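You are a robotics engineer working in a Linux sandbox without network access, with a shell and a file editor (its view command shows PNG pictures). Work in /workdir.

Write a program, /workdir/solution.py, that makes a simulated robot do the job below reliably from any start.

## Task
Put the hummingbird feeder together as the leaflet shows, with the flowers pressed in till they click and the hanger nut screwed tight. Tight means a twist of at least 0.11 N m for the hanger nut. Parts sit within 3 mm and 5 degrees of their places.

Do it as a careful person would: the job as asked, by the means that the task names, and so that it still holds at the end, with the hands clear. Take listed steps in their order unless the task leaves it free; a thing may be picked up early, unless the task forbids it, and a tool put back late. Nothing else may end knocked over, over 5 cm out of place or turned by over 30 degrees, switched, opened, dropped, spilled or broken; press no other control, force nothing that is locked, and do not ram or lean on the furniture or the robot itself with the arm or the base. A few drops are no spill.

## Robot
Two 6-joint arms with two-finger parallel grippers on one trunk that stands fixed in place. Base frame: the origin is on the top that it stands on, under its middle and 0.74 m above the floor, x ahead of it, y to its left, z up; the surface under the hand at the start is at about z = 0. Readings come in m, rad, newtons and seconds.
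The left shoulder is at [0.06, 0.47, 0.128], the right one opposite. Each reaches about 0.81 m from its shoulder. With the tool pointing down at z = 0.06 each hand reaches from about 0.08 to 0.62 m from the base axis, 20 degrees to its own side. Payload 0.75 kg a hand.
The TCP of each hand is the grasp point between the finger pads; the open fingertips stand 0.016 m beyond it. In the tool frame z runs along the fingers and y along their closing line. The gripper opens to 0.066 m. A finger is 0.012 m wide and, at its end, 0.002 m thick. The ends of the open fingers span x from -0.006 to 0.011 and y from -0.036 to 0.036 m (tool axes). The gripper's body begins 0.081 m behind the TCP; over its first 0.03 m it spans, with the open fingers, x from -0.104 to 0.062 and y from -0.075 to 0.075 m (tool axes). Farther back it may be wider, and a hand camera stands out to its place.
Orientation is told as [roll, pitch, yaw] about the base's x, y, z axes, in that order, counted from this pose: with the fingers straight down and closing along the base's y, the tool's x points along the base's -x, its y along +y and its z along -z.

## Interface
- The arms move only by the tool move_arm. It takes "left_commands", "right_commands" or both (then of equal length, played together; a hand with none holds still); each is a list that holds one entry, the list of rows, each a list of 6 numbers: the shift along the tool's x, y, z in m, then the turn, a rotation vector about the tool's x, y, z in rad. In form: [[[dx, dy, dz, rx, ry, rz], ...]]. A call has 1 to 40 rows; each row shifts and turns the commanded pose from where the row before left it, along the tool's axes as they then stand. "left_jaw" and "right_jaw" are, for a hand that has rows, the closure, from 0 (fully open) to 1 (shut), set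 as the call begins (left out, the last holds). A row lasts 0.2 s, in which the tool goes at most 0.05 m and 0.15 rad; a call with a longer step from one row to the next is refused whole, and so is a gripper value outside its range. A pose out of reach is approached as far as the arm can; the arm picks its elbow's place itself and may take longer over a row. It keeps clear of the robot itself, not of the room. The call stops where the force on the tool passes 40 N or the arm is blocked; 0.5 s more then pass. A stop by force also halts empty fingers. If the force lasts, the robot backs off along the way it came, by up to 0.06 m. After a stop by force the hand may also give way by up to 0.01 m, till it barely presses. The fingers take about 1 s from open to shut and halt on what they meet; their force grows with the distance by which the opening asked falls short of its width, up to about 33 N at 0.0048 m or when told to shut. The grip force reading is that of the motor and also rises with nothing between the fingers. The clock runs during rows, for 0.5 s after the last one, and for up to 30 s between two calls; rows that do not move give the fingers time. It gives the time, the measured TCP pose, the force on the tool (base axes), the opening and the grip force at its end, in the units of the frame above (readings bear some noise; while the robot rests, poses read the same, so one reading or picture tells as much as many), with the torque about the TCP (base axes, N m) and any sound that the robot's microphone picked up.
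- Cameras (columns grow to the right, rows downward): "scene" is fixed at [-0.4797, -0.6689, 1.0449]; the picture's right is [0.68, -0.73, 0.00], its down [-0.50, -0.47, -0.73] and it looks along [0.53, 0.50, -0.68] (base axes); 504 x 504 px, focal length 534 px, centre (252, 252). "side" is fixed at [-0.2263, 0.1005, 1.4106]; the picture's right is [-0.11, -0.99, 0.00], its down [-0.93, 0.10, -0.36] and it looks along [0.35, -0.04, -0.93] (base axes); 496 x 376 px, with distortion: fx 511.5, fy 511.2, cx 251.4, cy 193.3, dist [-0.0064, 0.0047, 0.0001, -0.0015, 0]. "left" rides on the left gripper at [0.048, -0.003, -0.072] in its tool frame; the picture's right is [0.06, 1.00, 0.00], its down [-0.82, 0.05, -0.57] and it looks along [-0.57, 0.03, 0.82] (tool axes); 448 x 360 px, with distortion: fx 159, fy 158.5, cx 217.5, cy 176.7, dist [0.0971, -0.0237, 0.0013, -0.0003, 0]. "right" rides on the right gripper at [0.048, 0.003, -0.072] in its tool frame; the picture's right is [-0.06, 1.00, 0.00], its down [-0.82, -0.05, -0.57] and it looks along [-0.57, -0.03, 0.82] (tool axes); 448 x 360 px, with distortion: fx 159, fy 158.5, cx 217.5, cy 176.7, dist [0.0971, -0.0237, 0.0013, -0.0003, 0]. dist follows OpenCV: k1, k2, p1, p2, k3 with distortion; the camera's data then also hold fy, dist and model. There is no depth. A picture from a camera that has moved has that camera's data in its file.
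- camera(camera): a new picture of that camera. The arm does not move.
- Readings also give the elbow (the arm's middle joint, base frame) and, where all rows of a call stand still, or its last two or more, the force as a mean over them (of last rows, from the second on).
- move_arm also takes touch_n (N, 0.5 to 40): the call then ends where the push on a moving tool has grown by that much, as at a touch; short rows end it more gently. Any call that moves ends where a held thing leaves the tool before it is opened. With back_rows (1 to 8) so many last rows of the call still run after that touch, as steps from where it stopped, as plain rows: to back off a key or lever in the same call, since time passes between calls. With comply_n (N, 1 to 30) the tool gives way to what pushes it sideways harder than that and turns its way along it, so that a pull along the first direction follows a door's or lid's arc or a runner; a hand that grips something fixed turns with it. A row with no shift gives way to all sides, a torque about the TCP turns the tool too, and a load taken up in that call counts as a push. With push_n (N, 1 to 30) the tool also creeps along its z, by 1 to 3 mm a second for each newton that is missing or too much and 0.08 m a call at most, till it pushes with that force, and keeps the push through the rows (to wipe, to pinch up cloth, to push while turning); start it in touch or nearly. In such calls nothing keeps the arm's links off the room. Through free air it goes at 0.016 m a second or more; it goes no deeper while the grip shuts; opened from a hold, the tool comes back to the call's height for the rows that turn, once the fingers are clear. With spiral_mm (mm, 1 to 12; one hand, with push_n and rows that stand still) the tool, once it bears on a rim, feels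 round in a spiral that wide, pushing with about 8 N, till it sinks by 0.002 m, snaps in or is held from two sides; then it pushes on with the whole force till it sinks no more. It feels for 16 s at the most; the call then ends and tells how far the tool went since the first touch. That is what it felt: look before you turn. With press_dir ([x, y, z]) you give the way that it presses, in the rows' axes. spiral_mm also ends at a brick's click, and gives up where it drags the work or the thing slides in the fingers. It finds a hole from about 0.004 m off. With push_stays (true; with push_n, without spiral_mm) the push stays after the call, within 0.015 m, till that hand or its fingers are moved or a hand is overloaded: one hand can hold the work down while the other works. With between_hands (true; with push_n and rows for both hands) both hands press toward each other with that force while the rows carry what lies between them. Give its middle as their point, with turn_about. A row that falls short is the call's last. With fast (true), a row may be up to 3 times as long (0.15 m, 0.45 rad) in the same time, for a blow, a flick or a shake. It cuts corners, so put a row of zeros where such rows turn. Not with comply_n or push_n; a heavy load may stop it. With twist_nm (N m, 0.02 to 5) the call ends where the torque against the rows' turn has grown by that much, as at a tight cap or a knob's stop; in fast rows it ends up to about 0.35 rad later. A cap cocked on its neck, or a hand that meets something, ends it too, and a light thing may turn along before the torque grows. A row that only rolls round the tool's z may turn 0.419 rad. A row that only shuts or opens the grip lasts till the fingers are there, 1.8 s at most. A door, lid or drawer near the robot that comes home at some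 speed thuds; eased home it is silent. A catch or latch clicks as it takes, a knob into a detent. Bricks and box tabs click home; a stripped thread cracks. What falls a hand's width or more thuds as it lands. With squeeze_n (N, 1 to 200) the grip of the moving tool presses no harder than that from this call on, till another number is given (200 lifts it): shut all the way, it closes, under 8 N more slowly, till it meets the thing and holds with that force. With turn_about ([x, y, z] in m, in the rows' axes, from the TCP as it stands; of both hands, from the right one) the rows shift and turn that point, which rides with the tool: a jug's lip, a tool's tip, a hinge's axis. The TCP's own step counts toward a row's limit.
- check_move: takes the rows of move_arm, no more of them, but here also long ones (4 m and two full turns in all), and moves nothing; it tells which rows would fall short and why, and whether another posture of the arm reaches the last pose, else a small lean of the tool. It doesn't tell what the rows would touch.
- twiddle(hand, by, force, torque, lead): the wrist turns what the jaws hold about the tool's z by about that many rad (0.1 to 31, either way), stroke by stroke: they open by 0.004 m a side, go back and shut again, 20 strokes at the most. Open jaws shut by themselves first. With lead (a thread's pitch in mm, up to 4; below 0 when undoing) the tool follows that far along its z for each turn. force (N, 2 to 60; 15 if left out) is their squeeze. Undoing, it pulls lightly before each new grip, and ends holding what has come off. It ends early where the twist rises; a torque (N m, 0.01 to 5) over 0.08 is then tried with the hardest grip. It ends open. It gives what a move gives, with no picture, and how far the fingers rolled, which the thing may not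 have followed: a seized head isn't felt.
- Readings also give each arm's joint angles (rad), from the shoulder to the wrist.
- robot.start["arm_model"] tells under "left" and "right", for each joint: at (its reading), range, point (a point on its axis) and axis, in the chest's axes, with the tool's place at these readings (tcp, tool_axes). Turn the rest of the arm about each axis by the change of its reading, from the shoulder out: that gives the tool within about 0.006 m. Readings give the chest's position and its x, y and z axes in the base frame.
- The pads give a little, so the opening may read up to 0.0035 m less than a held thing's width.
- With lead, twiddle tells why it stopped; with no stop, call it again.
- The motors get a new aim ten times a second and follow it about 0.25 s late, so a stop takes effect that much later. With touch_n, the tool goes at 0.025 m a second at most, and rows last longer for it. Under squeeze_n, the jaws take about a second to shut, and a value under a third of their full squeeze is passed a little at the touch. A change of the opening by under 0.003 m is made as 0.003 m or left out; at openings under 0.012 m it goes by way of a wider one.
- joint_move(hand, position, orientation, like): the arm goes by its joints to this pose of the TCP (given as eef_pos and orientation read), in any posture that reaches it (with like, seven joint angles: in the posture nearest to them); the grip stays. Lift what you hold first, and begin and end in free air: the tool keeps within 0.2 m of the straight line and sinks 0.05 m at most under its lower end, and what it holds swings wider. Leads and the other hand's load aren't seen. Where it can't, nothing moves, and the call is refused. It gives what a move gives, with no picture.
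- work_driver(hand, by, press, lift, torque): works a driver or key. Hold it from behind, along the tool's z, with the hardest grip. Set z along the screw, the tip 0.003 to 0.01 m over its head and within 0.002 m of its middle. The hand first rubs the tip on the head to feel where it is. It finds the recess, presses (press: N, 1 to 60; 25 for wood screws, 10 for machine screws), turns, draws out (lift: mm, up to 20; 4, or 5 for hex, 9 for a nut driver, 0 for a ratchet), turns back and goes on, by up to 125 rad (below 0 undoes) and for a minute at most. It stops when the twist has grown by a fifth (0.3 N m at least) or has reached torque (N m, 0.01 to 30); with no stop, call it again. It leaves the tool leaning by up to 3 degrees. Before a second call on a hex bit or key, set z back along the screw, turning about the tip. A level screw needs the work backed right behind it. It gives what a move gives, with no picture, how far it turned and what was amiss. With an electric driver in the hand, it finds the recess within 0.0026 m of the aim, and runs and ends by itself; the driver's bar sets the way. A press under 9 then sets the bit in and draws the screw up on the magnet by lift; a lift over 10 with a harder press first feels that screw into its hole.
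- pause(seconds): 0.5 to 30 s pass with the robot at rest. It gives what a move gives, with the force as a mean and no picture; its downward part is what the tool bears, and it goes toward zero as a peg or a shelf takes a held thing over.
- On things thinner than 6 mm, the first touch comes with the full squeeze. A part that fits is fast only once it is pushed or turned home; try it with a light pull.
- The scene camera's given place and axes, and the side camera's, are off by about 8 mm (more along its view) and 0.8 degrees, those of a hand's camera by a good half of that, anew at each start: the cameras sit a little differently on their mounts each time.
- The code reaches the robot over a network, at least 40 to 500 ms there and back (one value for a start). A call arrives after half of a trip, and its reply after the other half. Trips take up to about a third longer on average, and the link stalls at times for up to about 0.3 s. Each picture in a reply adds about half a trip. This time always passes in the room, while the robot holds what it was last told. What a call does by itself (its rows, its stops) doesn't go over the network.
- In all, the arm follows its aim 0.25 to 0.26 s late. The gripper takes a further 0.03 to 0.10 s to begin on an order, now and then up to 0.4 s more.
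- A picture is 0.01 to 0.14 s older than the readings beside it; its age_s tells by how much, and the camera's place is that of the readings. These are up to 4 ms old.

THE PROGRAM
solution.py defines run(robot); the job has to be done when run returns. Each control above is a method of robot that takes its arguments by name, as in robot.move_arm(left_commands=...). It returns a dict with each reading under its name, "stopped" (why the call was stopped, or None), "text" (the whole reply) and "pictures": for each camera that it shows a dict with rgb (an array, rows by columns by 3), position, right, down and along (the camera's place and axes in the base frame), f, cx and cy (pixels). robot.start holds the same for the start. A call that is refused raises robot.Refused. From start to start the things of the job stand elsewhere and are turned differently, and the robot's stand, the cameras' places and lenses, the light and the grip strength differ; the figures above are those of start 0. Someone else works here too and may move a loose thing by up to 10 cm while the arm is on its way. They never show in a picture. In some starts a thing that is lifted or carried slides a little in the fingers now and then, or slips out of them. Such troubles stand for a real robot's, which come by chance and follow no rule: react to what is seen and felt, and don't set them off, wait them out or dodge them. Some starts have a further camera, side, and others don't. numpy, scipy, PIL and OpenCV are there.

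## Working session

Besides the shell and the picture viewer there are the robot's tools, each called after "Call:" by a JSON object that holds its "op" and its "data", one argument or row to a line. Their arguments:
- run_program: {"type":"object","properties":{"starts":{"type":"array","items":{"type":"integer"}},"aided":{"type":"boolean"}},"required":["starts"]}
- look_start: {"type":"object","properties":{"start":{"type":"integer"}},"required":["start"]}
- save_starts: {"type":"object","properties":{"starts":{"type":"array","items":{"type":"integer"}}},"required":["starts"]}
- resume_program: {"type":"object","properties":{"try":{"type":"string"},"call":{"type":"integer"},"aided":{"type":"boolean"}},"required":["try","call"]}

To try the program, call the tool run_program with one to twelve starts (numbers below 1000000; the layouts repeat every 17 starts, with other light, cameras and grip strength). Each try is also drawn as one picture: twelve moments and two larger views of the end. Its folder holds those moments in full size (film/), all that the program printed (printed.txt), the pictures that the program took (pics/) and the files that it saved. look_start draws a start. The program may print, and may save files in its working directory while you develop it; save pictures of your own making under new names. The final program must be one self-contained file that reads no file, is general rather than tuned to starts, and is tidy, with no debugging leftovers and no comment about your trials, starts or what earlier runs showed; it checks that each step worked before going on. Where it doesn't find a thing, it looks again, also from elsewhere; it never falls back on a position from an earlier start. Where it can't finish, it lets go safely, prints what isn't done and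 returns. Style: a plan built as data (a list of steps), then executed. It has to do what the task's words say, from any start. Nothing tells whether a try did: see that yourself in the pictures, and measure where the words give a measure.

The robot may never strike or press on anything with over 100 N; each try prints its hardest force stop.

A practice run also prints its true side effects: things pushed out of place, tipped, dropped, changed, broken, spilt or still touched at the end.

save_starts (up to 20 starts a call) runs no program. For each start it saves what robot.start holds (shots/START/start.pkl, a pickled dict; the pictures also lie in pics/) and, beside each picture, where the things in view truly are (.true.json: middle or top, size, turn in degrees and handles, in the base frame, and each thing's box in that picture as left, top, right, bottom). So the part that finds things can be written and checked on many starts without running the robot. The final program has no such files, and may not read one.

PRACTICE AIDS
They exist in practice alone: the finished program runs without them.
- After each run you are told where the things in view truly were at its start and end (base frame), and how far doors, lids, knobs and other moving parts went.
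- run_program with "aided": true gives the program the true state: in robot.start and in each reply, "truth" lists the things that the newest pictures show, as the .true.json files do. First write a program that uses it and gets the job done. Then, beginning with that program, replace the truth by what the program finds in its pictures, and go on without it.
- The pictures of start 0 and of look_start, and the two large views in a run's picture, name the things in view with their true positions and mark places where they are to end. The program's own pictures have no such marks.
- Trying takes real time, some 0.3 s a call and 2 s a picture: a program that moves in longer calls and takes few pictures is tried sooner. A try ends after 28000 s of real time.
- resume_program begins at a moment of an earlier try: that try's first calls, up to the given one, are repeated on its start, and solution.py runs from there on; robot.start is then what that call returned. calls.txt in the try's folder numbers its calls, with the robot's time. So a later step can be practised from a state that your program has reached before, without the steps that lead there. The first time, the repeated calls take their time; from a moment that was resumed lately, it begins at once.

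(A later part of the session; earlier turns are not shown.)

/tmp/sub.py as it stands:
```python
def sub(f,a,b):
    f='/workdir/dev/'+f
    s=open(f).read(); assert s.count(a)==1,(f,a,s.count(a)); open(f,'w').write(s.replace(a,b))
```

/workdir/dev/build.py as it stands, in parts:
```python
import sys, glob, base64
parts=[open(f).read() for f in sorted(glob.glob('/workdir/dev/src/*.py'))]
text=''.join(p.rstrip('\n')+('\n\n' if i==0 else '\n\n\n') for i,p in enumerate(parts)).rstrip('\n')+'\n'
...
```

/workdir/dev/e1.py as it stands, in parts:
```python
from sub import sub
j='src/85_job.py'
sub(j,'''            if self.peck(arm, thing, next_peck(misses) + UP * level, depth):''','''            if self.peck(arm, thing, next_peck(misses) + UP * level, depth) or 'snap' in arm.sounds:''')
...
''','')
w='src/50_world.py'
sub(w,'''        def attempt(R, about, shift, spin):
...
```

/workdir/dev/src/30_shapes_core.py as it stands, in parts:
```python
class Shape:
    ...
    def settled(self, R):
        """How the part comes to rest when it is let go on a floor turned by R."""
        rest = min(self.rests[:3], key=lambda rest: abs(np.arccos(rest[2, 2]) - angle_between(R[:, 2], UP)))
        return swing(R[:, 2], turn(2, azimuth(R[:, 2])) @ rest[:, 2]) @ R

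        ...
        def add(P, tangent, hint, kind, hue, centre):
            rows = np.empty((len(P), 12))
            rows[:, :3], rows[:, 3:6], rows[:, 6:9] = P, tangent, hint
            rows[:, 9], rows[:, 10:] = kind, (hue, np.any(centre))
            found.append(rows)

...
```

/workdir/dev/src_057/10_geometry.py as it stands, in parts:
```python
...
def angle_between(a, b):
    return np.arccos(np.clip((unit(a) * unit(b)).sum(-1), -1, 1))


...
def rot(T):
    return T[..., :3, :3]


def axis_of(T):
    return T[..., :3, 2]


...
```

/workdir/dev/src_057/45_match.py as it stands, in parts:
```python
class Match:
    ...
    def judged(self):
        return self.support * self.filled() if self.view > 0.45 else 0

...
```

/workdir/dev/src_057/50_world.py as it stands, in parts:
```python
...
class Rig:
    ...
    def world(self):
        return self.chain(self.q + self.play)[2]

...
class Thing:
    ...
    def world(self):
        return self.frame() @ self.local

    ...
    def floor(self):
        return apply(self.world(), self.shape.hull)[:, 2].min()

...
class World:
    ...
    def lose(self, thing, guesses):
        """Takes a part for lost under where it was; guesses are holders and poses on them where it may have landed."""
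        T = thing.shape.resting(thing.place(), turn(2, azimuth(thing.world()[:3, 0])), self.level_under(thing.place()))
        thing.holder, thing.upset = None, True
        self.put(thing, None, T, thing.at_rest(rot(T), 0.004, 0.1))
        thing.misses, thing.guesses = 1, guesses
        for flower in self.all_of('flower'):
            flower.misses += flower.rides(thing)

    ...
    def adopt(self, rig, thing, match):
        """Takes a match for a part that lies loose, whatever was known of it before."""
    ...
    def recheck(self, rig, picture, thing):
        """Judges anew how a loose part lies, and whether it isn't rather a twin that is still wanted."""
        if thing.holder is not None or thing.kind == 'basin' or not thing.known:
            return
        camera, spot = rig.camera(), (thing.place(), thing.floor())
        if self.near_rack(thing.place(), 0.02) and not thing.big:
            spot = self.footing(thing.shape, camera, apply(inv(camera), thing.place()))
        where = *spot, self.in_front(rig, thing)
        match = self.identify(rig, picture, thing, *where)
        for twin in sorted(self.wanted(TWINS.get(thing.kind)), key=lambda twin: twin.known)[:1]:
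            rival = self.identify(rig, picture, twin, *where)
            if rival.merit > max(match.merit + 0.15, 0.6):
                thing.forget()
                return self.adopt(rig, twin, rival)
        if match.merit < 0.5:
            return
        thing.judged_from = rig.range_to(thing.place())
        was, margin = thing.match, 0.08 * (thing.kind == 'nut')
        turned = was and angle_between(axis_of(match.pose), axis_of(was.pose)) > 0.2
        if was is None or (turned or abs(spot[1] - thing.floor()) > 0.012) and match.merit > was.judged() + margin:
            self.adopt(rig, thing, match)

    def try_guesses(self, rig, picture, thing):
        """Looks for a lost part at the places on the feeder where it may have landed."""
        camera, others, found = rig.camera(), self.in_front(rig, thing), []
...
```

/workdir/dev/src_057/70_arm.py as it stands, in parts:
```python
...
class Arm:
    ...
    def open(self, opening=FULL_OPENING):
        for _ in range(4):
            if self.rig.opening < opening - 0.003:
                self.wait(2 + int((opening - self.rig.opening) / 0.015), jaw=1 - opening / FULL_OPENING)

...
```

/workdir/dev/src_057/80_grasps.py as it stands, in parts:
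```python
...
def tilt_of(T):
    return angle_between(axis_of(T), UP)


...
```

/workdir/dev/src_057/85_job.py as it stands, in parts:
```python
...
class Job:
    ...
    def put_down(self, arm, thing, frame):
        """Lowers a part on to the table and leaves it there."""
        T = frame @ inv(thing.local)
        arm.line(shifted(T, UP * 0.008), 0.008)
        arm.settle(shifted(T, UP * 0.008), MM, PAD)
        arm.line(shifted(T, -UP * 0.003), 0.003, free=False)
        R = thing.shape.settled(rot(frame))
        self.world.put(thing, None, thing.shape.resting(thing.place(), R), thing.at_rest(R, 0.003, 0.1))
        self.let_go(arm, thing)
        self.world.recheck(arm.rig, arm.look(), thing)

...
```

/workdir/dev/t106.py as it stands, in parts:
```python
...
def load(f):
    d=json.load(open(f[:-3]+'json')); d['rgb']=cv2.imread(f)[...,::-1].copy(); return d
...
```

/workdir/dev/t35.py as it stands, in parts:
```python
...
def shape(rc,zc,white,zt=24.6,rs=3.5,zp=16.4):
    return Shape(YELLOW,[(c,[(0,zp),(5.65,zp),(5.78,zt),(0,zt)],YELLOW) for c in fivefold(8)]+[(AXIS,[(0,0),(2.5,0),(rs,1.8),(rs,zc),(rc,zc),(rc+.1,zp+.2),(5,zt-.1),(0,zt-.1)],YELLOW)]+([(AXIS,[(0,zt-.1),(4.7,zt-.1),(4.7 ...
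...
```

```bash
cd /workdir/dev; cat > /tmp/ed1.py <<'EOF'
import sys; sys.path.insert(0,'/workdir/dev')
from sub import sub
sub('src/50_world.py', "        thing.holder, thing.upset = None, True\n", "        thing.holder, thing.upset, thing.judged_from = None, True, np.inf\n")
sub('src/50_world.py', """        was, margin = thing.match, 0.08 * (thing.kind == 'nut')
        turned = was and angle_between(axis_of(match.pose), axis_of(was.pose)) > 0.2
        if was is None or (turned or abs(spot[1] - thing.floor()) > 0.012) and match.merit > was.judged() + margin:
            self.adopt(rig, thing, match)
""", """        was, margin = thing.match, 0.08 * (thing.kind == 'nut')
        other = was and (angle_between(axis_of(match.pose), axis_of(was.pose)) > 0.2
                         or abs(spot[1] - thing.floor()) > 0.012)
        unlikely = not thing.upset and axis_of(thing.world())[2] < 0.9
        if was is None or other and (unlikely or match.merit > was.judged() + margin):
            self.adopt(rig, thing, match)
""")
sub('src/85_job.py', """        R = thing.shape.settled(rot(frame))
""", """        R = thing.shape.settled(rot(frame))
        thing.upset |= tilt_of(frame) > 0.4
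""")
EOF
python3 /tmp/ed1.py; diff -r src src_057; cat build.py; cat src/45_match.py
```

```text
diff -r src/30_shapes_core.py src_057/30_shapes_core.py
108c108
<             if unit(eye - P.mean(0))[2] * (1 if z else -1) > 0.3 and r * MM > 1.2 * pixel:
---
>             if unit(eye - P.mean(0))[2] > 0.3 and r * MM > 1.2 * pixel:
diff -r src/31_shapes.py src_057/31_shapes.py
17c17
<                      marks=[(AXIS, 3.65, z, HOLE, WHITE) for z in (0, 17)], rests=[0, 180]),
---
>                      marks=[(AXIS, 3.65, 17, HOLE, WHITE)], rests=[0, 180]),
diff -r src/50_world.py src_057/50_world.py
207c207
<         thing.holder, thing.upset, thing.judged_from = None, True, np.inf
---
>         thing.holder, thing.upset = None, True
404,407c404,405
<         other = was and (angle_between(axis_of(match.pose), axis_of(was.pose)) > 0.2
<                          or abs(spot[1] - thing.floor()) > 0.012)
<         unlikely = not thing.upset and axis_of(thing.world())[2] < 0.9
<         if was is None or other and (unlikely or match.merit > was.judged() + margin):
---
>         turned = was and angle_between(axis_of(match.pose), axis_of(was.pose)) > 0.2
>         if was is None or (turned or abs(spot[1] - thing.floor()) > 0.012) and match.merit > was.judged() + margin:
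diff -r src/85_job.py src_057/85_job.py
197d196
<         thing.upset |= tilt_of(frame) > 0.4
import sys, glob, base64
parts=[open(f).read() for f in sorted(glob.glob('/workdir/dev/src/*.py'))]
text=''.join(p.rstrip('\n')+('\n\n' if i==0 else '\n\n\n') for i,p in enumerate(parts)).rstrip('\n')+'\n'
if len(sys.argv)>1:
    text+='\n\n'+open('/workdir/dev/rec.py').read()+open('/workdir/dev/viz.py').read()
    if len(sys.argv)>2: text+='\nBLOB = base64.b64decode(%r)\n'%base64.b64encode(open(sys.argv[2],'rb').read())
    else: text+='\nBLOB = None\n'
    text+=open('/workdir/dev/exp/dbg.py').read()+open('/workdir/dev/exp/%s.py'%sys.argv[1]).read()
compile(text,'solution.py','exec')
open('/workdir/solution.py','w').write(text); print(len(text.splitlines()),'lines')
class Match:
    """A shape fitted to a picture's edges, from a guess of its pose in the camera's frame and that guess's covariance.

    `x` is the nudge of the guess that fits best; `H` and `g` are the picture's evidence on it in information form.
    `support` is the share of the outline that was found, `view` the share that could be seen at all.
    """

    def __init__(self, picture, shape, guess, prior, others=()):
        self.picture, self.shape, self.guess, self.prior, self.others = picture, shape, guess, prior, others
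        self.x, self.H, self.g = np.zeros(6), np.zeros((6, 6)), np.zeros(6)
        self.support = self.spin_support = self.view = self.count = self.swelling = 0
        self.pixel = np.linalg.norm(apply(guess, shape.middle)) / picture.lens.focal[0]

    @property
    def pose(self):
        return nudged(self.guess, self.x)

    def lay_out(self):
        """Picks the edge points that the camera should see; false if they are too few."""
        T, lens = self.pose, self.picture.lens
        X, side, kind, hue, spun = self.shape.edges(pos(inv(T)), lens.focal[0])
        telling = kind <= HOLE
        if telling.sum() < 6:
            return False
        C = apply(T, X)
        keep = self.picture.free(lens.project(C))
        depth = np.linalg.norm(C, axis=1)
        beside = unit(C + side @ rot(T).T * (1.5 * depth / lens.focal[0])[:, None])
        for other, at in self.others:
            near = keep & (np.linalg.norm(np.cross(beside, apply(at, other.middle)), axis=1) < other.size)
            if near.any():
                hit = other.cast(pos(inv(at)), beside[near] @ rot(at))
                keep[near] = hit > depth[near] - 3 * MM - 3 * self.pixel
                alike = np.isfinite(hit) & ((other.colour == self.shape.colour) | (self.shape.colour == CLEAR))
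                kind[near] = np.where(alike & (kind[near] == OUTLINE), STEP, kind[near])
        self.view = keep[telling].mean()
        self.points, self.side, self.kind, self.hue, self.spun = (v[keep] for v in (X, side, kind, hue, spun))
        self.count = (self.kind <= HOLE).sum()
        return self.count >= 8

    def linearise(self):
        T, lens = self.pose, self.picture.lens
        C, side = apply(T, self.points), self.side @ rot(T).T
        slopes = lens.slopes(C)
        normal = unit((slopes @ np.cross(side, C)[..., None])[:, ::-1, 0] * [1, -1])
        pull = (normal[:, None] @ slopes)[:, 0]
        sign = np.sign((pull * side).sum(1))[:, None]
        self.uv, self.normal = lens.project(C), normal * sign
        self.J = np.c_[pull, np.cross(C - pos(T), pull)] * sign

    def slide(self):
        """Finds the shape's colour by sliding its outline about; gives what is left of the covariance."""
        centre = apply(self.pose, self.shape.middle)
        slope = self.picture.lens.slopes(centre)
        J = np.c_[slope, np.cross(centre - pos(self.pose), slope)]
        S = J @ self.prior @ J.T + np.eye(2)
        reach = min(3.2 * np.sqrt(np.linalg.eigvalsh(S)[1]), 70)
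        pick = np.nonzero((self.kind == OUTLINE) & (self.hue == self.shape.colour) & (self.hue != MIRROR))[0]
        if reach < 5 or len(pick) < 8:
            return self.prior
        pick = pick[::len(pick) // 70 + 1]
        step = max(reach / 24, 1)
        shifts = np.dstack(np.meshgrid(*[np.arange(-reach, reach, step)] * 2)).reshape(-1, 2)
        unlikely = (shifts @ np.linalg.inv(S) * shifts).sum(1)
        shifts, unlikely = shifts[unlikely < 11], unlikely[unlikely < 11]
        colour = cv2.GaussianBlur(self.picture.maps[self.shape.colour], (0, 0), 0.5 * step + 0.3)
        at, across = self.uv[pick] + shifts[:, None], self.normal[pick] * (1 + 0.5 * step)
        score = ((sample(colour, at - across) - sample(colour, at + across)) * self.picture.free(at)).mean(1)
        gain = self.prior @ J.T @ np.linalg.inv(S)
        self.x = gain @ shifts[np.argmax(score - 0.008 * unlikely)]
        return self.prior - gain @ J @ self.prior

    def measure(self, reach):
        self.linearise()
        self.offset, self.clear = self.picture.find_edges(self.uv, self.normal, self.kind, self.hue, reach)
        astray = np.abs(self.offset - np.clip(self.swelling, 0, 0.6) * (self.kind == OUTLINE))
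        found = (self.clear > 0.25) & (astray < np.clip(0.7 * MM / self.pixel, 0.9, 1.5))
        self.support = found[self.kind <= HOLE].mean()
        self.spin_support = found[self.spun].sum() / max(self.spun.sum(), 8)

    def solve(self, reach):
        """One robust step; two further unknowns take up the blur's swelling of outlines and holes."""
        A = np.c_[self.J, self.kind == OUTLINE, self.kind == HOLE]
        target, rest = self.offset + self.J @ self.x, self.offset
        trust = self.clear * np.where(self.kind <= HOLE, 1, 0.5) * min(1, 60 / len(A)) / 0.4 ** 2
        for scale in (reach, 0.4 * reach, 0.25 * reach):
            weight = trust / (1 + (rest / scale) ** 2)
            H, g = A.T @ (A * weight[:, None]) + np.diag([0] * 6 + [16, 8]), A.T @ (weight * target)
            share = H[:6, 6:] @ np.linalg.inv(H[6:, 6:])
            self.H, self.g = H[:6, :6] - share @ H[6:, :6], g[:6] - share @ g[6:]
            self.x = self.prior @ np.linalg.solve(self.H @ self.prior + np.eye(6), self.g)
            swellings = np.linalg.solve(H[6:, 6:], g[6:] - H[6:, :6] @ self.x)
            self.swelling, rest = swellings[0], target - A @ np.r_[self.x, swellings]

    def fit(self):
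        if not self.lay_out():
            return self
        self.linearise()
        left = self.slide()
        reach = int(np.clip(2.5 * np.sqrt((self.J @ left * self.J).sum(1).mean()) + 1, 2, 9))
        for k, now in enumerate([r for r in (9, 6, 4, 3) if r <= reach + 1] + [2, 2]):
            if k % 2 == 0 and self.x.any() and not self.lay_out():
                self.support = 0
                return self
            self.measure(now)
            self.solve(now)
        self.measure(2)
        return self

    def spin(self):
        """The turn about its own axis at which a fivefold shape's features lie best."""
        def score(angle):
            turned = Match(self.picture, self.shape, self.pose @ pose(R=turn(2, angle)), self.prior, self.others)
            if not turned.lay_out():
                return 0
            turned.measure(4)
            return (turned.clear * np.exp(-(turned.offset / 2.5) ** 2))[turned.spun].sum() / max(turned.spun.sum(), 8)

        return max(np.arange(-FIFTH / 2, FIFTH / 2, FIFTH / (16 if self.shape.radius > 0.03 else 6)), key=score)

    def renumber(self, like):
        """Turns the guess of a fivefold shape by as many fifths as bring it nearest to another pose."""
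        fifths = np.round(azimuth((inv(self.guess) @ like)[:3, 0]) / FIFTH)
        self.guess = self.guess @ pose(R=turn(2, fifths * FIFTH))

    def filled(self):
        """How well the fitted shape and its colour cover each other, from 0 to 1; a thin loop counts extra."""
        T, lens, shape, looped = self.pose, self.picture.lens, self.shape, len(self.shape.loose) > 0
        centre = apply(T, shape.middle / (1 + looped))
        reach = min(shape.size * (1 + 0.3 * looped), 1.3 * shape.radius if shape.five else 1)
        steps = np.linspace(-1, 1, 22 + 16 * looped) * reach
        rays = unit(centre + np.dstack(np.meshgrid(steps, steps)).reshape(-1, 2) @ facing(centre)[:, :2].T)
        rays = rays[self.picture.free(lens.project(rays))]
        if not len(rays):
            return 0
        colour = sample(self.picture.maps[shape.colour], lens.project(rays))
        body = np.isfinite(shape.cast(pos(inv(T)), rays @ rot(T)))
        loop, fit = np.zeros(len(rays), bool), 1.0
        if looped:
            beside = np.ones(lens.size[::-1], np.uint8)
            blank(beside, lens, apply(T, shape.hull[shape.hull[:, 2] <= shape.middle[2]]))
            beside = sample(beside, lens.project(rays)) > 0
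            off = np.linalg.norm(np.cross(rays, apply(T, UP * shape.loose[:, 1].mean())), axis=1)
            loop = off < shape.loose[:, 0].max() + self.pixel
            lacking, stray = (0.07 - colour[beside & loop]).sum(), colour[beside & ~loop].sum()
            fit -= 0.2 * ramp(lacking, 0, 4) + 0.2 * ramp(stray, 2, 12)
        colour = colour > 0.25
        return fit * min(1.0, 1.25 * (colour & body).sum() / max(body.sum() + 1.5 * (colour & ~body & ~loop).sum(), 1))

    def judged(self):
        return self.support * self.filled() if self.view > 0.45 else 0

    def blur(self):
        """Covariance of what the shape's model leaves open, however sharp the picture."""
        centre = apply(self.pose, self.shape.middle)
        across = 0.1 * MM + 0.1 * self.pixel
        along = across + 0.003 * np.linalg.norm(centre)
        return spread([across, across, along], 2 * across / self.shape.radius, facing(centre))
```

```bash
cd /workdir; python3 - <<'EOF'
import glob, json, collections
c=collections.Counter()
seen=set()
for f in sorted(glob.glob('shots/*/pics/*scene*.true.json')):
    d=json.load(open(f))
    items = d if isinstance(d,list) else d.get('things', d)
    if not seen:
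        print(json.dumps(items)[:900])
    seen.add(f)
print(len(seen))
EOF
```

```text
[{"name": "feeder basin", "centre": [0.361, 0.019, 0.097], "size": [0.185, 0.186, 0.195], "yaw": -89.0, "tilt": 0, "foot_top_z": [0.0, 0.195], "box": [239, 211, 306, 286]}, {"name": "feeder cover", "centre": [0.384, 0.259, 0.014], "size": [0.138, 0.138, 0.027], "yaw": -126.0, "tilt": 0, "foot_top_z": [0.0, 0.027], "box": [196, 207, 241, 237]}, {"name": "nectar tube", "centre": [0.229, 0.282, 0.043], "size": [0.05, 0.05, 0.085], "yaw": -33.0, "tilt": 0, "foot_top_z": [0.0, 0.085], "box": [163, 217, 183, 251]}, {"name": "tube stopper", "centre": [0.214, 0.419, 0.009], "size": [0.054, 0.054, 0.017], "yaw": 100.0, "tilt": 0, "foot_top_z": [0.0, 0.017], "box": [131, 217, 150, 231]}, {"name": "rain shade", "centre": [0.513, -0.276, 0.021], "size": [0.15, 0.15, 0.041], "yaw": 132.0, "tilt": 0, "foot_top_z": [0.0, 0.041], "box": [387, 273, 422, 312]}, {"name": "ant moat", "centre": [0.167, -0.23
78
```

```bash
cd /workdir; python3 - <<'EOF'
import glob, json, collections
c=collections.defaultdict(collections.Counter)
for f in sorted(glob.glob('shots/*/pics/*scene*.true.json')):
    for t in json.load(open(f)):
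        c[t['name']][int(round(t.get('tilt',0)/10)*10)]+=1
for k,v in c.items(): print(k, dict(v))
EOF
cd dev; cat exp/full.py; python3 build.py full
```

```text
2724 linesTraceback (most recent call last):
  File "<stdin>", line 5, in <module>
TypeError: string indices must be integers, not 'str'
```

```bash
cd /workdir; python3 - <<'EOF'
import glob, json, collections
c=collections.defaultdict(collections.Counter)
for f in sorted(glob.glob('shots/*/pics/*scene*.true.json')):
    d=json.load(open(f))
    for t in (d if isinstance(d,list) else d['things']):
        c[t['name']][int(round(t.get('tilt',0)/10)*10)]+=1
for k,v in c.items(): print(k, dict(v))
EOF
cd dev; cat exp/dbg.py | head -120
```

```text
feeder basin {0: 78}
feeder cover {0: 78}
nectar tube {0: 78}
tube stopper {0: 78}
rain shade {0: 78}
ant moat {0: 78}
feeding flower {0: 371, 180: 15, 60: 4}
hanger nut {90: 78}
flower rack {0: 78}
leaflet {0: 78}
def mm(v): return np.round(np.asarray(v) * 1e3, 1)
DETAIL = None
def note(*a):
    global DETAIL
    if DETAIL is None: DETAIL = open('detail.txt', 'w') if type(ROBOT.robot).__name__ != 'Replay' else __import__('sys').stdout
    DETAIL.write('#%d ' % ROBOT.n + ' '.join(str(x) for x in a) + '\n'); DETAIL.flush()
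def tell(t):
    T = t.local
    if T is None: return t.kind + ' unknown'
    return '%s@%s p%s tilt %.1f az %.0f spin %.1f sup %s' % (t.kind, getattr(t.holder, 'kind', getattr(t.holder, 'hand', 'table')), mm(pos(T)), tilt_of(t.world()) / DEG, azimuth(axis_of(t.world())) / DEG,
        wrap(azimuth(T[:3, 0]), FIFTH) / DEG, t.match and '%.2f/%.2f' % (t.match.support, t.match.view))
def true_of(t):
    c = [o for o in ROBOT.truth or [] if NAME.get(o['name']) == t.kind]
    if not c or not t.known: return ''
    p = apply(t.world(), UP * t.shape.height / 2); o = min(c, key=lambda o: np.linalg.norm(p - o['centre']))
    return 'TRUE %s foot %s tilt %s' % (mm(o['centre']).astype(int).tolist(), o['foot_top_z'][0], o['tilt'])
def wrap_method(cls, name, after):
    f = getattr(cls, name)
    def g(s, *a, **k):
        r = f(s, *a, **k); after(s, r, *a, **k); return r
    setattr(cls, name, g)
def after_look(a, pic):
    R = a.robot
    if R.file: cv2.imwrite('v%04d_%s.jpg' % (R.n, a.hand), draw(a.world, a.rig, pic)[..., ::-1])
    note('look', a.hand, 'w%.1f' % (a.rig.opening * 1e3), ' '.join('%s%.2f' % (t.kind[:2], t.match.support) for t in a.world.things if t.match), 'MISS', ','.join(t.kind[:2] + '?' * (not t.known) for t in a.world.things if t.misses or not t.known), tell(a.load) + ' ' + true_of(a.load) if a.load else '')
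wrap_method(Arm, 'look', after_look)
wrap_method(Job, 'approach', lambda j, r, t, seat: note('APPROACH', tell(t), true_of(t), r[0].hand, 'pitch %.0f' % (np.arctan2(r[1][2, 0], -r[1][2, 2]) / DEG), 'final', getattr(r[2], 'final', r[2]), 'q', r[0].q.round(2)))
wrap_method(Job, 'leave', lambda j, r, arm, t, *a: note('LEFT', tell(t), true_of(t)))
wrap_method(Job, 'put_down', lambda j, r, arm, t, *a: note('PUT', tell(t), true_of(t)))
wrap_method(Job, 'look_round', lambda j, r: note('SURVEY', compare(j.world, ROBOT.start.get('truth') or []), [t.kind for t in j.world.things if not t.sure], {k: mm(pos(f.T)) for k, f in j.world.fixtures.items()}))
PLAN[0].do = Job.look_round
wrap_method(Job, 'peck', lambda j, r, arm, t, offset, depth: note('  PECK', t.kind, 'aim', mm(offset), 'got', mm(j.over_seat(t) if r is None else r), r is None, 'F', arm.reading('force')))
wrap_method(Job, 'move_feeder', lambda j, r, shift: note('MOVED FEEDER', mm(shift.by), '%.0f' % (shift.spin / DEG), tell(j.world['basin']), true_of(j.world['basin'])))
wrap_method(Job, 'study', lambda j, r, t: note('STUDY', r, tell(t), true_of(t)))
wrap_method(Arm, 'press', lambda a, r, force, point, about=None, aside=None: note('  press %s' % force, r, mm(apply(a.tool, point)), 'F', a.reading('force')))
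_stroke, _roll, ROLLS = Job.stroke, Arm.roll, []
def yaw_of(name): return next((o['yaw'] for o in ROBOT.truth or [] if name in o['name']), np.nan)
class Angle:
    prev, tot = None, 0
    def __call__(s):
        r = yaw_of('nut') - yaw_of('basin')
        if r == r:
            if s.prev is not None: s.tot -= (r - s.prev + 180) % 360 - 180
            s.prev = r
        return int(s.tot)
ANGLE = Angle()
def roll(a, angle):
    v = _roll(a, angle); ROLLS.append('%d:%d/%d(%.0f,%.1f,%.1f)' % (ANGLE(), 1e3 * v, 1e4 * (a.aim[5] - a.q[5]), a.reading('force')[2], 1e3 * pos(a.tool)[2], 1e3 * a.rig.opening)); return v
Arm.roll = roll
def stroke(J, arm, nut):
    try: return _stroke(J, arm, nut)
    finally: note('STROKE', ' '.join(ROLLS), tell(nut), true_of(nut), yaw_of('basin')); ROLLS.clear()
Job.stroke = stroke
_attempt = attempt
def attempt(action, *arguments):
    def act(*a):
        try: action(*a)
        except Setback as e: note('SETBACK', e, [f.name for f in traceback.extract_tb(e.__traceback__)][1:]); print('#%d' % ROBOT.n, end=' '); raise
    return _attempt(act, *arguments)
_carry_out = carry_out
def carry_out(job, step):
    t0, c0 = time.time(), time.process_time(); r = _carry_out(job, step)
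    note('STEP', step.name, r, 't', ROBOT.last.get('time'), 'real %.0f cpu %.0f' % (time.time() - t0, time.process_time() - c0))
    if ROBOT.file: open('cp_%02d.bin' % PLAN.index(step), 'wb').write(freeze(job))
    global JOB; JOB = job
    return r
_run = run
def run(robot):
    global ROBOT
    ROBOT = Recorder(robot); _run(ROBOT); after_run()
def after_run(): pass
def resumed(robot):
    global ROBOT
    ROBOT = robot = Recorder(robot); J = thaw(BLOB, robot)
    return robot, J, J.world
_way_out = way_out
def way_out(space, q, balls):
    note('WAYOUT', space.rig.hand, q.round(2)); return _way_out(space, q, balls)
```

Call:
{"op": "run_program", "data": {
  "starts": [230,231,232,233,234,235,236,237,238,239,240,241],
  "aided": false
}}

```text
start 230: the program ran to its end; ended at 1192 s after 790 calls; force stops 0; side effects: none; picture: runs/062_start230/film.png
truly, at the start (base frame, m): feeder basin middle [0.376, 0.133, 0.097], turned -90.0 degrees; feeder cover middle [0.228, 0.368, 0.014], turned 97.0 degrees; nectar tube middle [0.314, 0.544, 0.043], turned 180.0 degrees; tube stopper middle [0.363, 0.353, 0.009], turned -120.0 degrees; rain shade middle [0.53, -0.181, 0.021], turned -76.0 degrees; ant moat middle [0.507, -0.013, 0.011], turned -151.0 degrees; feeding flower middle [0.161, 0.04, 0.013], turned -85.0 degrees; feeding flower middle [0.261, -0.27, 0.013], turned -178.0 degrees; feeding flower middle [0.434, -0.028, 0.013], turned 174.0 degrees; feeding flower middle [0.153, -0.241, 0.013], turned 106.0 degrees; feeding flower middle [0.224, 0.093, 0.013], turned 57.0 degrees; hanger nut middle [0.429, -0.347, 0.014], turned -44.0 degrees; flower rack middle [0.227, -0.123, 0.011], turned -102.0 degrees; leaflet middle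 [0.657, 0.338, 0.133], turned -89.0 degrees
truly, at the end (base frame, m): feeder basin middle [0.375, 0.13, 0.097], turned -169.0 degrees; feeder cover middle [0.376, 0.13, 0.032], turned 48.0 degrees; nectar tube middle [0.376, 0.13, 0.073], turned -31.0 degrees; tube stopper middle [0.376, 0.131, 0.117], turned -82.0 degrees; rain shade middle [0.376, 0.131, 0.139], turned -75.0 degrees; ant moat middle [0.376, 0.131, 0.171], turned -137.0 degrees; feeding flower middle [0.396, 0.173, 0.033], turned 42.0 degrees; feeding flower middle [0.335, 0.106, 0.033], turned 103.0 degrees; feeding flower middle [0.341, 0.162, 0.033], turned 149.0 degrees; feeding flower middle [0.386, 0.083, 0.033], turned -7.0 degrees; feeding flower middle [0.424, 0.124, 0.033], turned 2.0 degrees; hanger nut middle [0.376, 0.13, 0.2], turned 124.0 degrees
The feeder is put together.

start 231: the program ran to its end; ended at 1510 s after 934 calls; force stops 0; side effects: none; picture: runs/062_start231/film.png
truly, at the start (base frame, m): feeder basin middle [0.351, 0.037, 0.097], turned -99.0 degrees; feeder cover middle [0.224, 0.286, 0.014], turned -3.0 degrees; nectar tube middle [0.475, 0.333, 0.043], turned 176.0 degrees; tube stopper middle [0.325, 0.453, 0.009], turned 12.0 degrees; rain shade middle [0.392, -0.18, 0.021], turned 95.0 degrees; ant moat middle [0.168, -0.344, 0.011], turned 53.0 degrees; feeding flower middle [0.177, 0.173, 0.013], turned 7.0 degrees; feeding flower middle [0.201, -0.414, 0.013], turned 99.0 degrees; feeding flower middle [0.209, -0.074, 0.013], turned -24.0 degrees; feeding flower middle [0.27, -0.421, 0.013], turned 92.0 degrees; feeding flower middle [0.511, -0.109, 0.013], turned -74.0 degrees; hanger nut middle [0.096, -0.282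, 0.014], turned 108.0 degrees; flower rack middle [0.26, -0.185, 0.011], turned -90.0 degrees; leaflet middle [0.63, 0.159, 0.133], turned -92.0 degrees
truly, at the end (base frame, m): feeder basin middle [0.35, 0.091, 0.097], turned 107.0 degrees; feeder cover middle [0.351, 0.089, 0.032], turned -36.0 degrees; nectar tube middle [0.35, 0.089, 0.073], turned 123.0 degrees; tube stopper middle [0.35, 0.09, 0.117], turned 120.0 degrees; rain shade middle [0.35, 0.09, 0.139], turned 91.0 degrees; ant moat middle [0.349, 0.09, 0.171], turned -46.0 degrees; feeding flower middle [0.379, 0.128, 0.033], turned 136.0 degrees; feeding flower middle [0.305, 0.074, 0.033], turned -55.0 degrees; feeding flower middle [0.323, 0.128, 0.033], turned 115.0 degrees; feeding flower middle [0.351, 0.041, 0.033], turned 66.0 degrees; feeding flower middle [0.396, 0.074, 0.033], turned 77.0 degrees; hanger nut middle [0.35, 0.09, 0.2], turned 110.0 degrees
The feeder is put together.

start 232: the program ran to its end; ended at 1328 s after 911 calls; force stops 0; side effects: none; picture: runs/062_start232/film.png
truly, at the start (base frame, m): feeder basin middle [0.38, 0.022, 0.097], turned -97.0 degrees; feeder cover middle [0.17, 0.227, 0.014], turned -75.0 degrees; nectar tube middle [0.37, 0.271, 0.043], turned 50.0 degrees; tube stopper middle [0.328, 0.411, 0.009], turned 78.0 degrees; rain shade middle [0.562, -0.252, 0.021], turned 12.0 degrees; ant moat middle [0.364, -0.324, 0.011], turned -164.0 degrees; feeding flower middle [0.225, 0.063, 0.013], turned -82.0 degrees; feeding flower middle [0.349, -0.201, 0.013], turned -49.0 degrees; feeding flower middle [0.187, -0.171, 0.013], turned 50.0 degrees; feeding flower middle [0.307, -0.451, 0.013], turned -21.0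 degrees; feeding flower middle [0.17, -0.269, 0.009], turned -9.0 degrees; hanger nut middle [0.067, -0.282, 0.014], turned -93.0 degrees; flower rack middle [0.253, -0.206, 0.011], turned -89.0 degrees; leaflet middle [0.624, 0.231, 0.133], turned -86.0 degrees
truly, at the end (base frame, m): feeder basin middle [0.329, 0.103, 0.097], turned 70.0 degrees; feeder cover middle [0.33, 0.101, 0.032], turned 142.0 degrees; nectar tube middle [0.33, 0.101, 0.073], turned 20.0 degrees; tube stopper middle [0.329, 0.101, 0.117], turned -50.0 degrees; rain shade middle [0.33, 0.101, 0.139], turned 24.0 degrees; ant moat middle [0.33, 0.101, 0.171], turned 68.0 degrees; feeding flower middle [0.3, 0.063, 0.033], turned 99.0 degrees; feeding flower middle [0.332, 0.149, 0.033], turned 126.0 degrees; feeding flower middle [0.376, 0.114, 0.033], turned 50.0 degrees; feeding flower middle [0.285, 0.118, 0.033], turned 111.0 degrees; feeding flower middle [0.356, 0.061, 0.033], turned -57.0 degrees; hanger nut middle [0.329, 0.102, 0.2], turned 110.0 degrees
The feeder is put together.

start 233: the program ran to its end; ended at 1400 s after 912 calls; force stops 0; side effects: none; picture: runs/062_start233/film.png
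truly, at the start (base frame, m): feeder basin middle [0.4, 0.06, 0.097], turned -104.0 degrees; feeder cover middle [0.197, 0.31, 0.014], turned -155.0 degrees; nectar tube middle [0.224, 0.071, 0.043], turned 76.0 degrees; tube stopper middle [0.363, 0.341, 0.009], turned 127.0 degrees; rain shade middle [0.415, -0.203, 0.021], turned -41.0 degrees; ant moat middle [0.313, -0.451, 0.011], turned -22.0 degrees; feeding flower middle [0.244, 0.164, 0.013], turned -105.0 degrees; feeding flower middle [0.207, -0.016, 0.013], turned 67.0 degrees; feeding flower middle [0.241, -0.43, 0.013], turned -53.0 degrees; feeding flower middle [0.467, -0.358, 0.013], turned 51.0 degrees; feeding flower middle [0.325, -0.383, 0.013], turned -2.0 degrees; hanger nut middle [0.179, -0.204, 0.014], turned 167.0 degrees; flower rack middle [0.26, -0.185, 0.011], turned -90.0 degrees; leaflet middle [0.637, 0.261, 0.133], turned -89.0 degrees
truly, at the end (base frame, m): feeder basin middle [0.399, 0.139, 0.097], turned -150.0 degrees; feeder cover middle [0.401, 0.14, 0.032], turned -150.0 degrees; nectar tube middle [0.401, 0.141, 0.073], turned -4.0 degrees; tube stopper middle [0.4, 0.14, 0.117], turned 78.0 degrees; rain shade middle [0.4, 0.14, 0.139], turned -55.0 degrees; ant moat middle [0.399, 0.14, 0.171], turned 113.0 degrees; feeding flower middle [0.448, 0.15, 0.033], turned -119.0 degrees; feeding flower middle [0.357, 0.16, 0.033], turned -131.0 degrees; feeding flower middle [0.424, 0.098, 0.033], turned -97.0 degrees; feeding flower middle [0.368, 0.104, 0.033], turned 25.0 degrees; feeding flower middle [0.406, 0.188, 0.033], turned 167.0 degrees; hanger nut middle [0.4, 0.139, 0.2], turned -61.0 degrees
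The feeder is put together.

start 234: the program ran to its end; ended at 1179 s after 926 calls; force stops 0; side effects: none; picture: runs/062_start234/film.png
truly, at the start (base frame, m): feeder basin middle [0.336, -0.05, 0.097], turned -88.0 degrees; feeder cover middle [0.241, 0.206, 0.014], turned -178.0 degrees; nectar tube middle [0.371, 0.099, 0.043], turned -129.0 degrees; tube stopper middle [0.328, 0.406, 0.009], turned -105.0 degrees; rain shade middle [0.375, -0.288, 0.021], turned -172.0 degrees; ant moat middle [0.2, -0.508, 0.011], turned 71.0 degrees; feeding flower middle [0.204, -0.391, 0.013], turned -120.0 degrees; feeding flower middle [0.175, 0.014, 0.013], turned -40.0 degrees; feeding flower middle [0.383, -0.463, 0.013], turned -60.0 degrees; feeding flower middle [0.118, -0.357, 0.013], turned 74.0 degrees; feeding flower middle [0.269, -0.45, 0.013], turned -23.0 degrees; hanger nut middle [0.196, -0.088, 0.014], turned 96.0 degrees; leaflet middle [0.56, 0.065, 0.133], turned -89.0 degrees; flower rack middle [0.21, -0.235, 0.011], turned -90.0 degrees
truly, at the end (base frame, m): feeder basin middle [0.34, -0.08, 0.097], turned -176.0 degrees; feeder cover middle [0.342, -0.08, 0.032], turned -177.0 degrees; nectar tube middle [0.341, -0.081, 0.073], turned -178.0 degrees; tube stopper middle [0.342, -0.08, 0.117], turned -142.0 degrees; rain shade middle [0.342, -0.08, 0.139], turned -154.0 degrees; ant moat middle [0.341, -0.08, 0.171], turned -42.0 degrees; feeding flower middle [0.297, -0.098, 0.033], turned 107.0 degrees; feeding flower middle [0.388, -0.092, 0.033], turned -48.0 degrees; feeding flower middle [0.368, -0.04, 0.033], turned 69.0 degrees; feeding flower middle [0.311, -0.043, 0.033], turned 45.0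 degrees; hanger nut middle [0.341, -0.08, 0.2], turned 33.0 degrees; flower rack middle [0.21, -0.235, 0.011], turned -90.0 degrees
The feeder is put together.

start 235: the program ran to its end; ended at 1361 s after 861 calls; force stops 0; side effects: none; picture: runs/062_start235/film.png
truly, at the start (base frame, m): feeder basin middle [0.355, 0.059, 0.097], turned -90.0 degrees; feeder cover middle [0.249, 0.387, 0.014], turned -109.0 degrees; nectar tube middle [0.174, 0.105, 0.043], turned -93.0 degrees; tube stopper middle [0.175, 0.219, 0.009], turned -107.0 degrees; rain shade middle [0.414, -0.165, 0.021], turned -85.0 degrees; ant moat middle [0.443, -0.336, 0.011], turned 32.0 degrees; feeding flower middle [0.164, 0.038, 0.013], turned -19.0 degrees; feeding flower middle [0.483, -0.017, 0.013], turned -157.0 degrees; feeding flower middle [0.27, -0.357, 0.013], turned -131.0 degrees; feeding flower middle [0.367, -0.279, 0.013], turned 13.0 degrees; feeding flower middle [0.181, -0.026, 0.013], turned -131.0 degrees; hanger nut middle [0.049, -0.192, 0.014], turned -43.0 degrees; flower rack middle [0.26, -0.135, 0.011], turned -90.0 degrees; leaflet middle [0.601, 0.264, 0.133], turned -102.0 degrees
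truly, at the end (base frame, m): feeder basin middle [0.35, 0.089, 0.097], turned 73.0 degrees; feeder cover middle [0.35, 0.089, 0.032], turned 71.0 degrees; nectar tube middle [0.349, 0.089, 0.073], turned -157.0 degrees; tube stopper middle [0.35, 0.089, 0.117], turned -93.0 degrees; rain shade middle [0.35, 0.089, 0.139], turned -102.0 degrees; ant moat middle [0.35, 0.088, 0.171], turned 150.0 degrees; feeding flower middle [0.395, 0.103, 0.033], turned 28.0 degrees; feeding flower middle [0.35, 0.137, 0.033], turned 32.0 degrees; feeding flower middle [0.304, 0.105, 0.033], turned 90.0 degrees; feeding flower middle [0.377, 0.05, 0.033], turned 53.0 degrees; feeding flower middle [0.321, 0.051, 0.033], turned 40.0 degrees; hanger nut middle [0.35, 0.088, 0.2], turned 107.0 degrees
The feeder is put together.

start 236: the program ran to its end; ended at 1399 s after 897 calls; force stops 0; side effects: none; picture: runs/062_start236/film.png
truly, at the start (base frame, m): feeder basin middle [0.34, 0.127, 0.097], turned -98.0 degrees; feeder cover middle [0.372, 0.387, 0.014], turned -44.0 degrees; nectar tube middle [0.224, 0.394, 0.043], turned 136.0 degrees; tube stopper middle [0.116, 0.258, 0.009], turned 10.0 degrees; rain shade middle [0.582, -0.097, 0.021], turned 82.0 degrees; ant moat middle [0.43, -0.242, 0.011], turned 21.0 degrees; feeding flower middle [0.185, 0.149, 0.013], turned -66.0 degrees; feeding flower middle [0.167, -0.121, 0.013], turned -60.0 degrees; feeding flower middle [0.508, 0.023, 0.013], turned 10.0 degrees; feeding flower middle [0.314, -0.203, 0.013], turned -151.0 degrees; feeding flower middle [0.338, -0.143, 0.013], turned -158.0 degrees; hanger nut middle [0.101, -0.157, 0.014], turned 104.0 degrees; leaflet middle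 [0.613, 0.328, 0.133], turned -89.0 degrees; flower rack middle [0.26, -0.085, 0.011], turned -90.0 degrees
truly, at the end (base frame, m): feeder basin middle [0.344, 0.128, 0.097], turned -29.0 degrees; feeder cover middle [0.344, 0.128, 0.032], turned -31.0 degrees; nectar tube middle [0.344, 0.127, 0.073], turned 175.0 degrees; tube stopper middle [0.344, 0.128, 0.117], turned 81.0 degrees; rain shade middle [0.344, 0.128, 0.139], turned 88.0 degrees; ant moat middle [0.344, 0.128, 0.171], turned -23.0 degrees; feeding flower middle [0.313, 0.164, 0.033], turned 44.0 degrees; feeding flower middle [0.348, 0.08, 0.033], turned -146.0 degrees; feeding flower middle [0.369, 0.169, 0.033], turned -50.0 degrees; feeding flower middle [0.3, 0.109, 0.033], turned 82.0 degrees; feeding flower middle [0.391, 0.117, 0.033], turned 142.0 degrees; hanger nut middle [0.343, 0.128, 0.2], turned -66.0 degrees
The feeder is put together.

start 237: the program ran to its end; ended at 1234 s after 963 calls; force stops 0; side effects: none; picture: runs/062_start237/film.png
truly, at the start (base frame, m): feeder basin middle [0.41, 0.121, 0.097], turned -94.0 degrees; feeder cover middle [0.241, 0.33, 0.014], turned 26.0 degrees; nectar tube middle [0.418, 0.279, 0.043], turned -121.0 degrees; tube stopper middle [0.442, 0.459, 0.009], turned -69.0 degrees; rain shade middle [0.5, -0.111, 0.021], turned 97.0 degrees; ant moat middle [0.14, -0.344, 0.011], turned -89.0 degrees; feeding flower middle [0.165, 0.159, 0.013], turned 173.0 degrees; feeding flower middle [0.265, 0.148, 0.013], turned -67.0 degrees; feeding flower middle [0.459, -0.265, 0.013], turned -125.0 degrees; feeding flower middle [0.277, -0.33, 0.013], turned 52.0 degrees; feeding flower middle [0.189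, -0.061, 0.013], turned -173.0 degrees; hanger nut middle [0.39, -0.301, 0.014], turned -33.0 degrees; flower rack middle [0.26, -0.085, 0.011], turned -90.0 degrees; leaflet middle [0.629, 0.3, 0.133], turned -92.0 degrees
truly, at the end (base frame, m): feeder basin middle [0.409, 0.142, 0.097], turned -168.0 degrees; feeder cover middle [0.41, 0.141, 0.032], turned 122.0 degrees; nectar tube middle [0.409, 0.141, 0.073], turned -145.0 degrees; tube stopper middle [0.409, 0.142, 0.117], turned 71.0 degrees; rain shade middle [0.409, 0.142, 0.139], turned 85.0 degrees; ant moat middle [0.409, 0.142, 0.171], turned -162.0 degrees; feeding flower middle [0.458, 0.138, 0.033], turned -113.0 degrees; feeding flower middle [0.373, 0.172, 0.033], turned -162.0 degrees; feeding flower middle [0.369, 0.115, 0.033], turned -172.0 degrees; feeding flower middle [0.422, 0.094, 0.033], turned 32.0 degrees; feeding flower middle [0.428, 0.186, 0.033], turned -148.0 degrees; hanger nut middle [0.409, 0.142, 0.2], turned 118.0 degrees
The feeder is put together.

start 238: the program ran to its end; ended at 1251 s after 902 calls; force stops 0; side effects: none; picture: runs/062_start238/film.png
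truly, at the start (base frame, m): feeder basin middle [0.361, 0.019, 0.097], turned -89.0 degrees; feeder cover middle [0.384, 0.259, 0.014], turned -126.0 degrees; nectar tube middle [0.229, 0.282, 0.043], turned -33.0 degrees; tube stopper middle [0.214, 0.419, 0.009], turned 100.0 degrees; rain shade middle [0.513, -0.276, 0.021], turned 132.0 degrees; ant moat middle [0.167, -0.239, 0.011], turned 109.0 degrees; feeding flower middle [0.18, -0.147, 0.013], turned 135.0 degrees; feeding flower middle [0.17, -0.326, 0.013], turned -78.0 degrees; feeding flower middle [0.365, -0.368, 0.013], turned -115.0 degrees; feeding flower middle [0.504, -0.061, 0.013], turned -59.0 degrees; feeding flower middle [0.322, -0.294, 0.013], turned -163.0 degrees; hanger nut middle [0.278, -0.418, 0.014], turned -64.0 degrees; flower rack middle [0.26, -0.185, 0.011], turned -90.0 degrees; leaflet middle [0.628, 0.24, 0.133], turned -93.0 degrees
truly, at the end (base frame, m): feeder basin middle [0.349, 0.087, 0.097], turned 51.0 degrees; feeder cover middle [0.347, 0.087, 0.032], turned -22.0 degrees; nectar tube middle [0.347, 0.087, 0.073], turned -4.0 degrees; tube stopper middle [0.348, 0.087, 0.117], turned -160.0 degrees; rain shade middle [0.348, 0.087, 0.139], turned 141.0 degrees; ant moat middle [0.348, 0.086, 0.171], turned -168.0 degrees; feeding flower middle [0.395, 0.084, 0.033], turned 128.0 degrees; feeding flower middle [0.31, 0.118, 0.033], turned 92.0 degrees; feeding flower middle [0.307, 0.062, 0.033], turned -138.0 degrees; feeding flower middle [0.365, 0.132, 0.033], turned 105.0 degrees; feeding flower middle [0.359, 0.041, 0.033], turned -172.0 degrees; hanger nut middle [0.348, 0.087, 0.2], turned -69.0 degrees
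The feeder is put together.

start 239: the program ran to its end; ended at 1169 s after 817 calls; force stops 0; side effects: none; picture: runs/062_start239/film.png
truly, at the start (base frame, m): feeder basin middle [0.355, -0.141, 0.097], turned -90.0 degrees; feeder cover middle [0.373, 0.092, 0.014], turned -126.0 degrees; nectar tube middle [0.183, 0.058, 0.043], turned -111.0 degrees; tube stopper middle [0.205, 0.238, 0.009], turned -110.0 degrees; rain shade middle [0.524, -0.349, 0.021], turned -91.0 degrees; ant moat middle [0.361, -0.496, 0.011], turned 85.0 degrees; feeding flower middle [0.172, -0.094, 0.013], turned 96.0 degrees; feeding flower middle [0.42, -0.521, 0.013], turned 0.0 degrees; feeding flower middle [0.465, -0.476, 0.013], turned 167.0 degrees; feeding flower middle [0.478, -0.231, 0.013], turned 109.0 degrees; feeding flower middle [0.345, -0.298, 0.013], turned -17.0 degrees; hanger nut middle [0.076, -0.239, 0.014], turned -168.0 degrees; flower rack middle [0.248, -0.341, 0.011], turned -89.0 degrees; leaflet middle [0.657, 0.032, 0.133], turned -91.0 degrees
truly, at the end (base frame, m): feeder basin middle [0.353, -0.141, 0.097], turned -98.0 degrees; feeder cover middle [0.354, -0.14, 0.032], turned -169.0 degrees; nectar tube middle [0.355, -0.141, 0.073], turned -167.0 degrees; tube stopper middle [0.354, -0.14, 0.117], turned -39.0 degrees; rain shade middle [0.354, -0.14, 0.139], turned -85.0 degrees; ant moat middle [0.354, -0.14, 0.171], turned 127.0 degrees; feeding flower middle [0.363, -0.187, 0.033], turned 79.0 degrees; feeding flower middle [0.402, -0.146, 0.033], turned -140.0 degrees; feeding flower middle [0.312, -0.163, 0.033], turned 112.0 degrees; feeding flower middle [0.319, -0.107, 0.033], turned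 76.0 degrees; feeding flower middle [0.374, -0.097, 0.033], turned 19.0 degrees; hanger nut middle [0.353, -0.14, 0.2], turned -157.0 degrees; flower rack middle [0.248, -0.341, 0.011], turned -89.0 degrees
The feeder is put together.

start 240: the program ran to its end; ended at 1195 s after 912 calls; force stops 0; side effects: none; picture: runs/062_start240/film.png
truly, at the start (base frame, m): feeder basin middle [0.287, 0.017, 0.097], turned -161.0 degrees; feeder cover middle [0.219, 0.345, 0.014], turned 105.0 degrees; nectar tube middle [0.16, 0.188, 0.043], turned -91.0 degrees; tube stopper middle [0.401, 0.265, 0.009], turned 75.0 degrees; rain shade middle [0.373, -0.202, 0.021], turned -177.0 degrees; ant moat middle [0.038, -0.301, 0.011], turned 105.0 degrees; feeding flower middle [0.302, -0.409, 0.013], turned -107.0 degrees; feeding flower middle [0.321, -0.49, 0.013], turned -35.0 degrees; feeding flower middle [0.122, -0.247, 0.013], turned -5.0 degrees; feeding flower middle [0.11, -0.328, 0.013], turned 92.0 degrees; feeding flower middle [0.251, -0.498, 0.013], turned 71.0 degrees; hanger nut middle [0.238, -0.442, 0.014], turned -28.0 degrees; flower rack middle [0.21, -0.235, 0.011], turned -90.0 degrees; leaflet middle [0.595, 0.149, 0.133], turned -87.0 degrees
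truly, at the end (base frame, m): feeder basin middle [0.3, 0.061, 0.097], turned -31.0 degrees; feeder cover middle [0.299, 0.061, 0.032], turned -106.0 degrees; nectar tube middle [0.299, 0.062, 0.073], turned -86.0 degrees; rain shade middle [0.299, 0.062, 0.139], turned 160.0 degrees; ant moat middle [0.299, 0.062, 0.171], turned -25.0 degrees; feeding flower middle [0.301, 0.014, 0.033], turned 82.0 degrees; feeding flower middle [0.254, 0.045, 0.033], turned 151.0 degrees; feeding flower middle [0.326, 0.101, 0.033], turned 70.0 degrees; feeding flower middle [0.345, 0.048, 0.033], turned 32.0 degrees; feeding flower middle [0.27, 0.099, 0.033], turned 176.0 degrees; hanger nut middle [0.299, 0.061, 0.2], turned 103.0 degrees; flower rack middle [0.21, -0.235, 0.011], turned -90.0 degrees
The feeder is put together.

start 241: the program ran to its end; ended at 1106 s after 825 calls; force stops 0; side effects: none; picture: runs/062_start241/film.png
truly, at the start (base frame, m): feeder basin middle [0.394, -0.065, 0.097], turned -75.0 degrees; feeder cover middle [0.167, 0.26, 0.014], turned -112.0 degrees; nectar tube middle [0.344, 0.299, 0.043], turned -81.0 degrees; tube stopper middle [0.355, 0.139, 0.009], turned 0.0 degrees; rain shade middle [0.53, -0.296, 0.021], turned -103.0 degrees; ant moat middle [0.063, -0.231, 0.011], turned 80.0 degrees; feeding flower middle [0.31, -0.394, 0.013], turned 168.0 degrees; feeding flower middle [0.321, -0.524, 0.013], turned -73.0 degrees; feeding flower middle [0.47, -0.444, 0.013], turned -168.0 degrees; feeding flower middle [0.205, -0.186, 0.013], turned 91.0 degrees; feeding flower middle [0.342, -0.327, 0.013], turned -167.0 degrees; hanger nut middle [0.412, -0.507, 0.014], turned -11.0 degrees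; flower rack middle [0.26, -0.285, 0.011], turned -90.0 degrees; leaflet middle [0.651, 0.09, 0.133], turned -87.0 degrees
truly, at the end (base frame, m): feeder basin middle [0.372, -0.109, 0.097], turned 64.0 degrees; feeder cover middle [0.37, -0.111, 0.032], turned 136.0 degrees; nectar tube middle [0.37, -0.111, 0.073], turned -89.0 degrees; tube stopper middle [0.37, -0.11, 0.117], turned 49.0 degrees; rain shade middle [0.37, -0.11, 0.139], turned -97.0 degrees; ant moat middle [0.37, -0.11, 0.171], turned 19.0 degrees; feeding flower middle [0.418, -0.102, 0.033], turned -144.0 degrees; feeding flower middle [0.327, -0.09, 0.033], turned 34.0 degrees; feeding flower middle [0.337, -0.146, 0.033], turned -16.0 degrees; feeding flower middle [0.377, -0.063, 0.033], turned 179.0 degrees; feeding flower middle [0.393, -0.153, 0.033], turned 105.0 degrees; hanger nut middle [0.371, -0.11, 0.2], turned -147.0 degrees; flower rack middle [0.26, -0.285, 0.011], turned -90.0 degrees
The feeder is put together.
```

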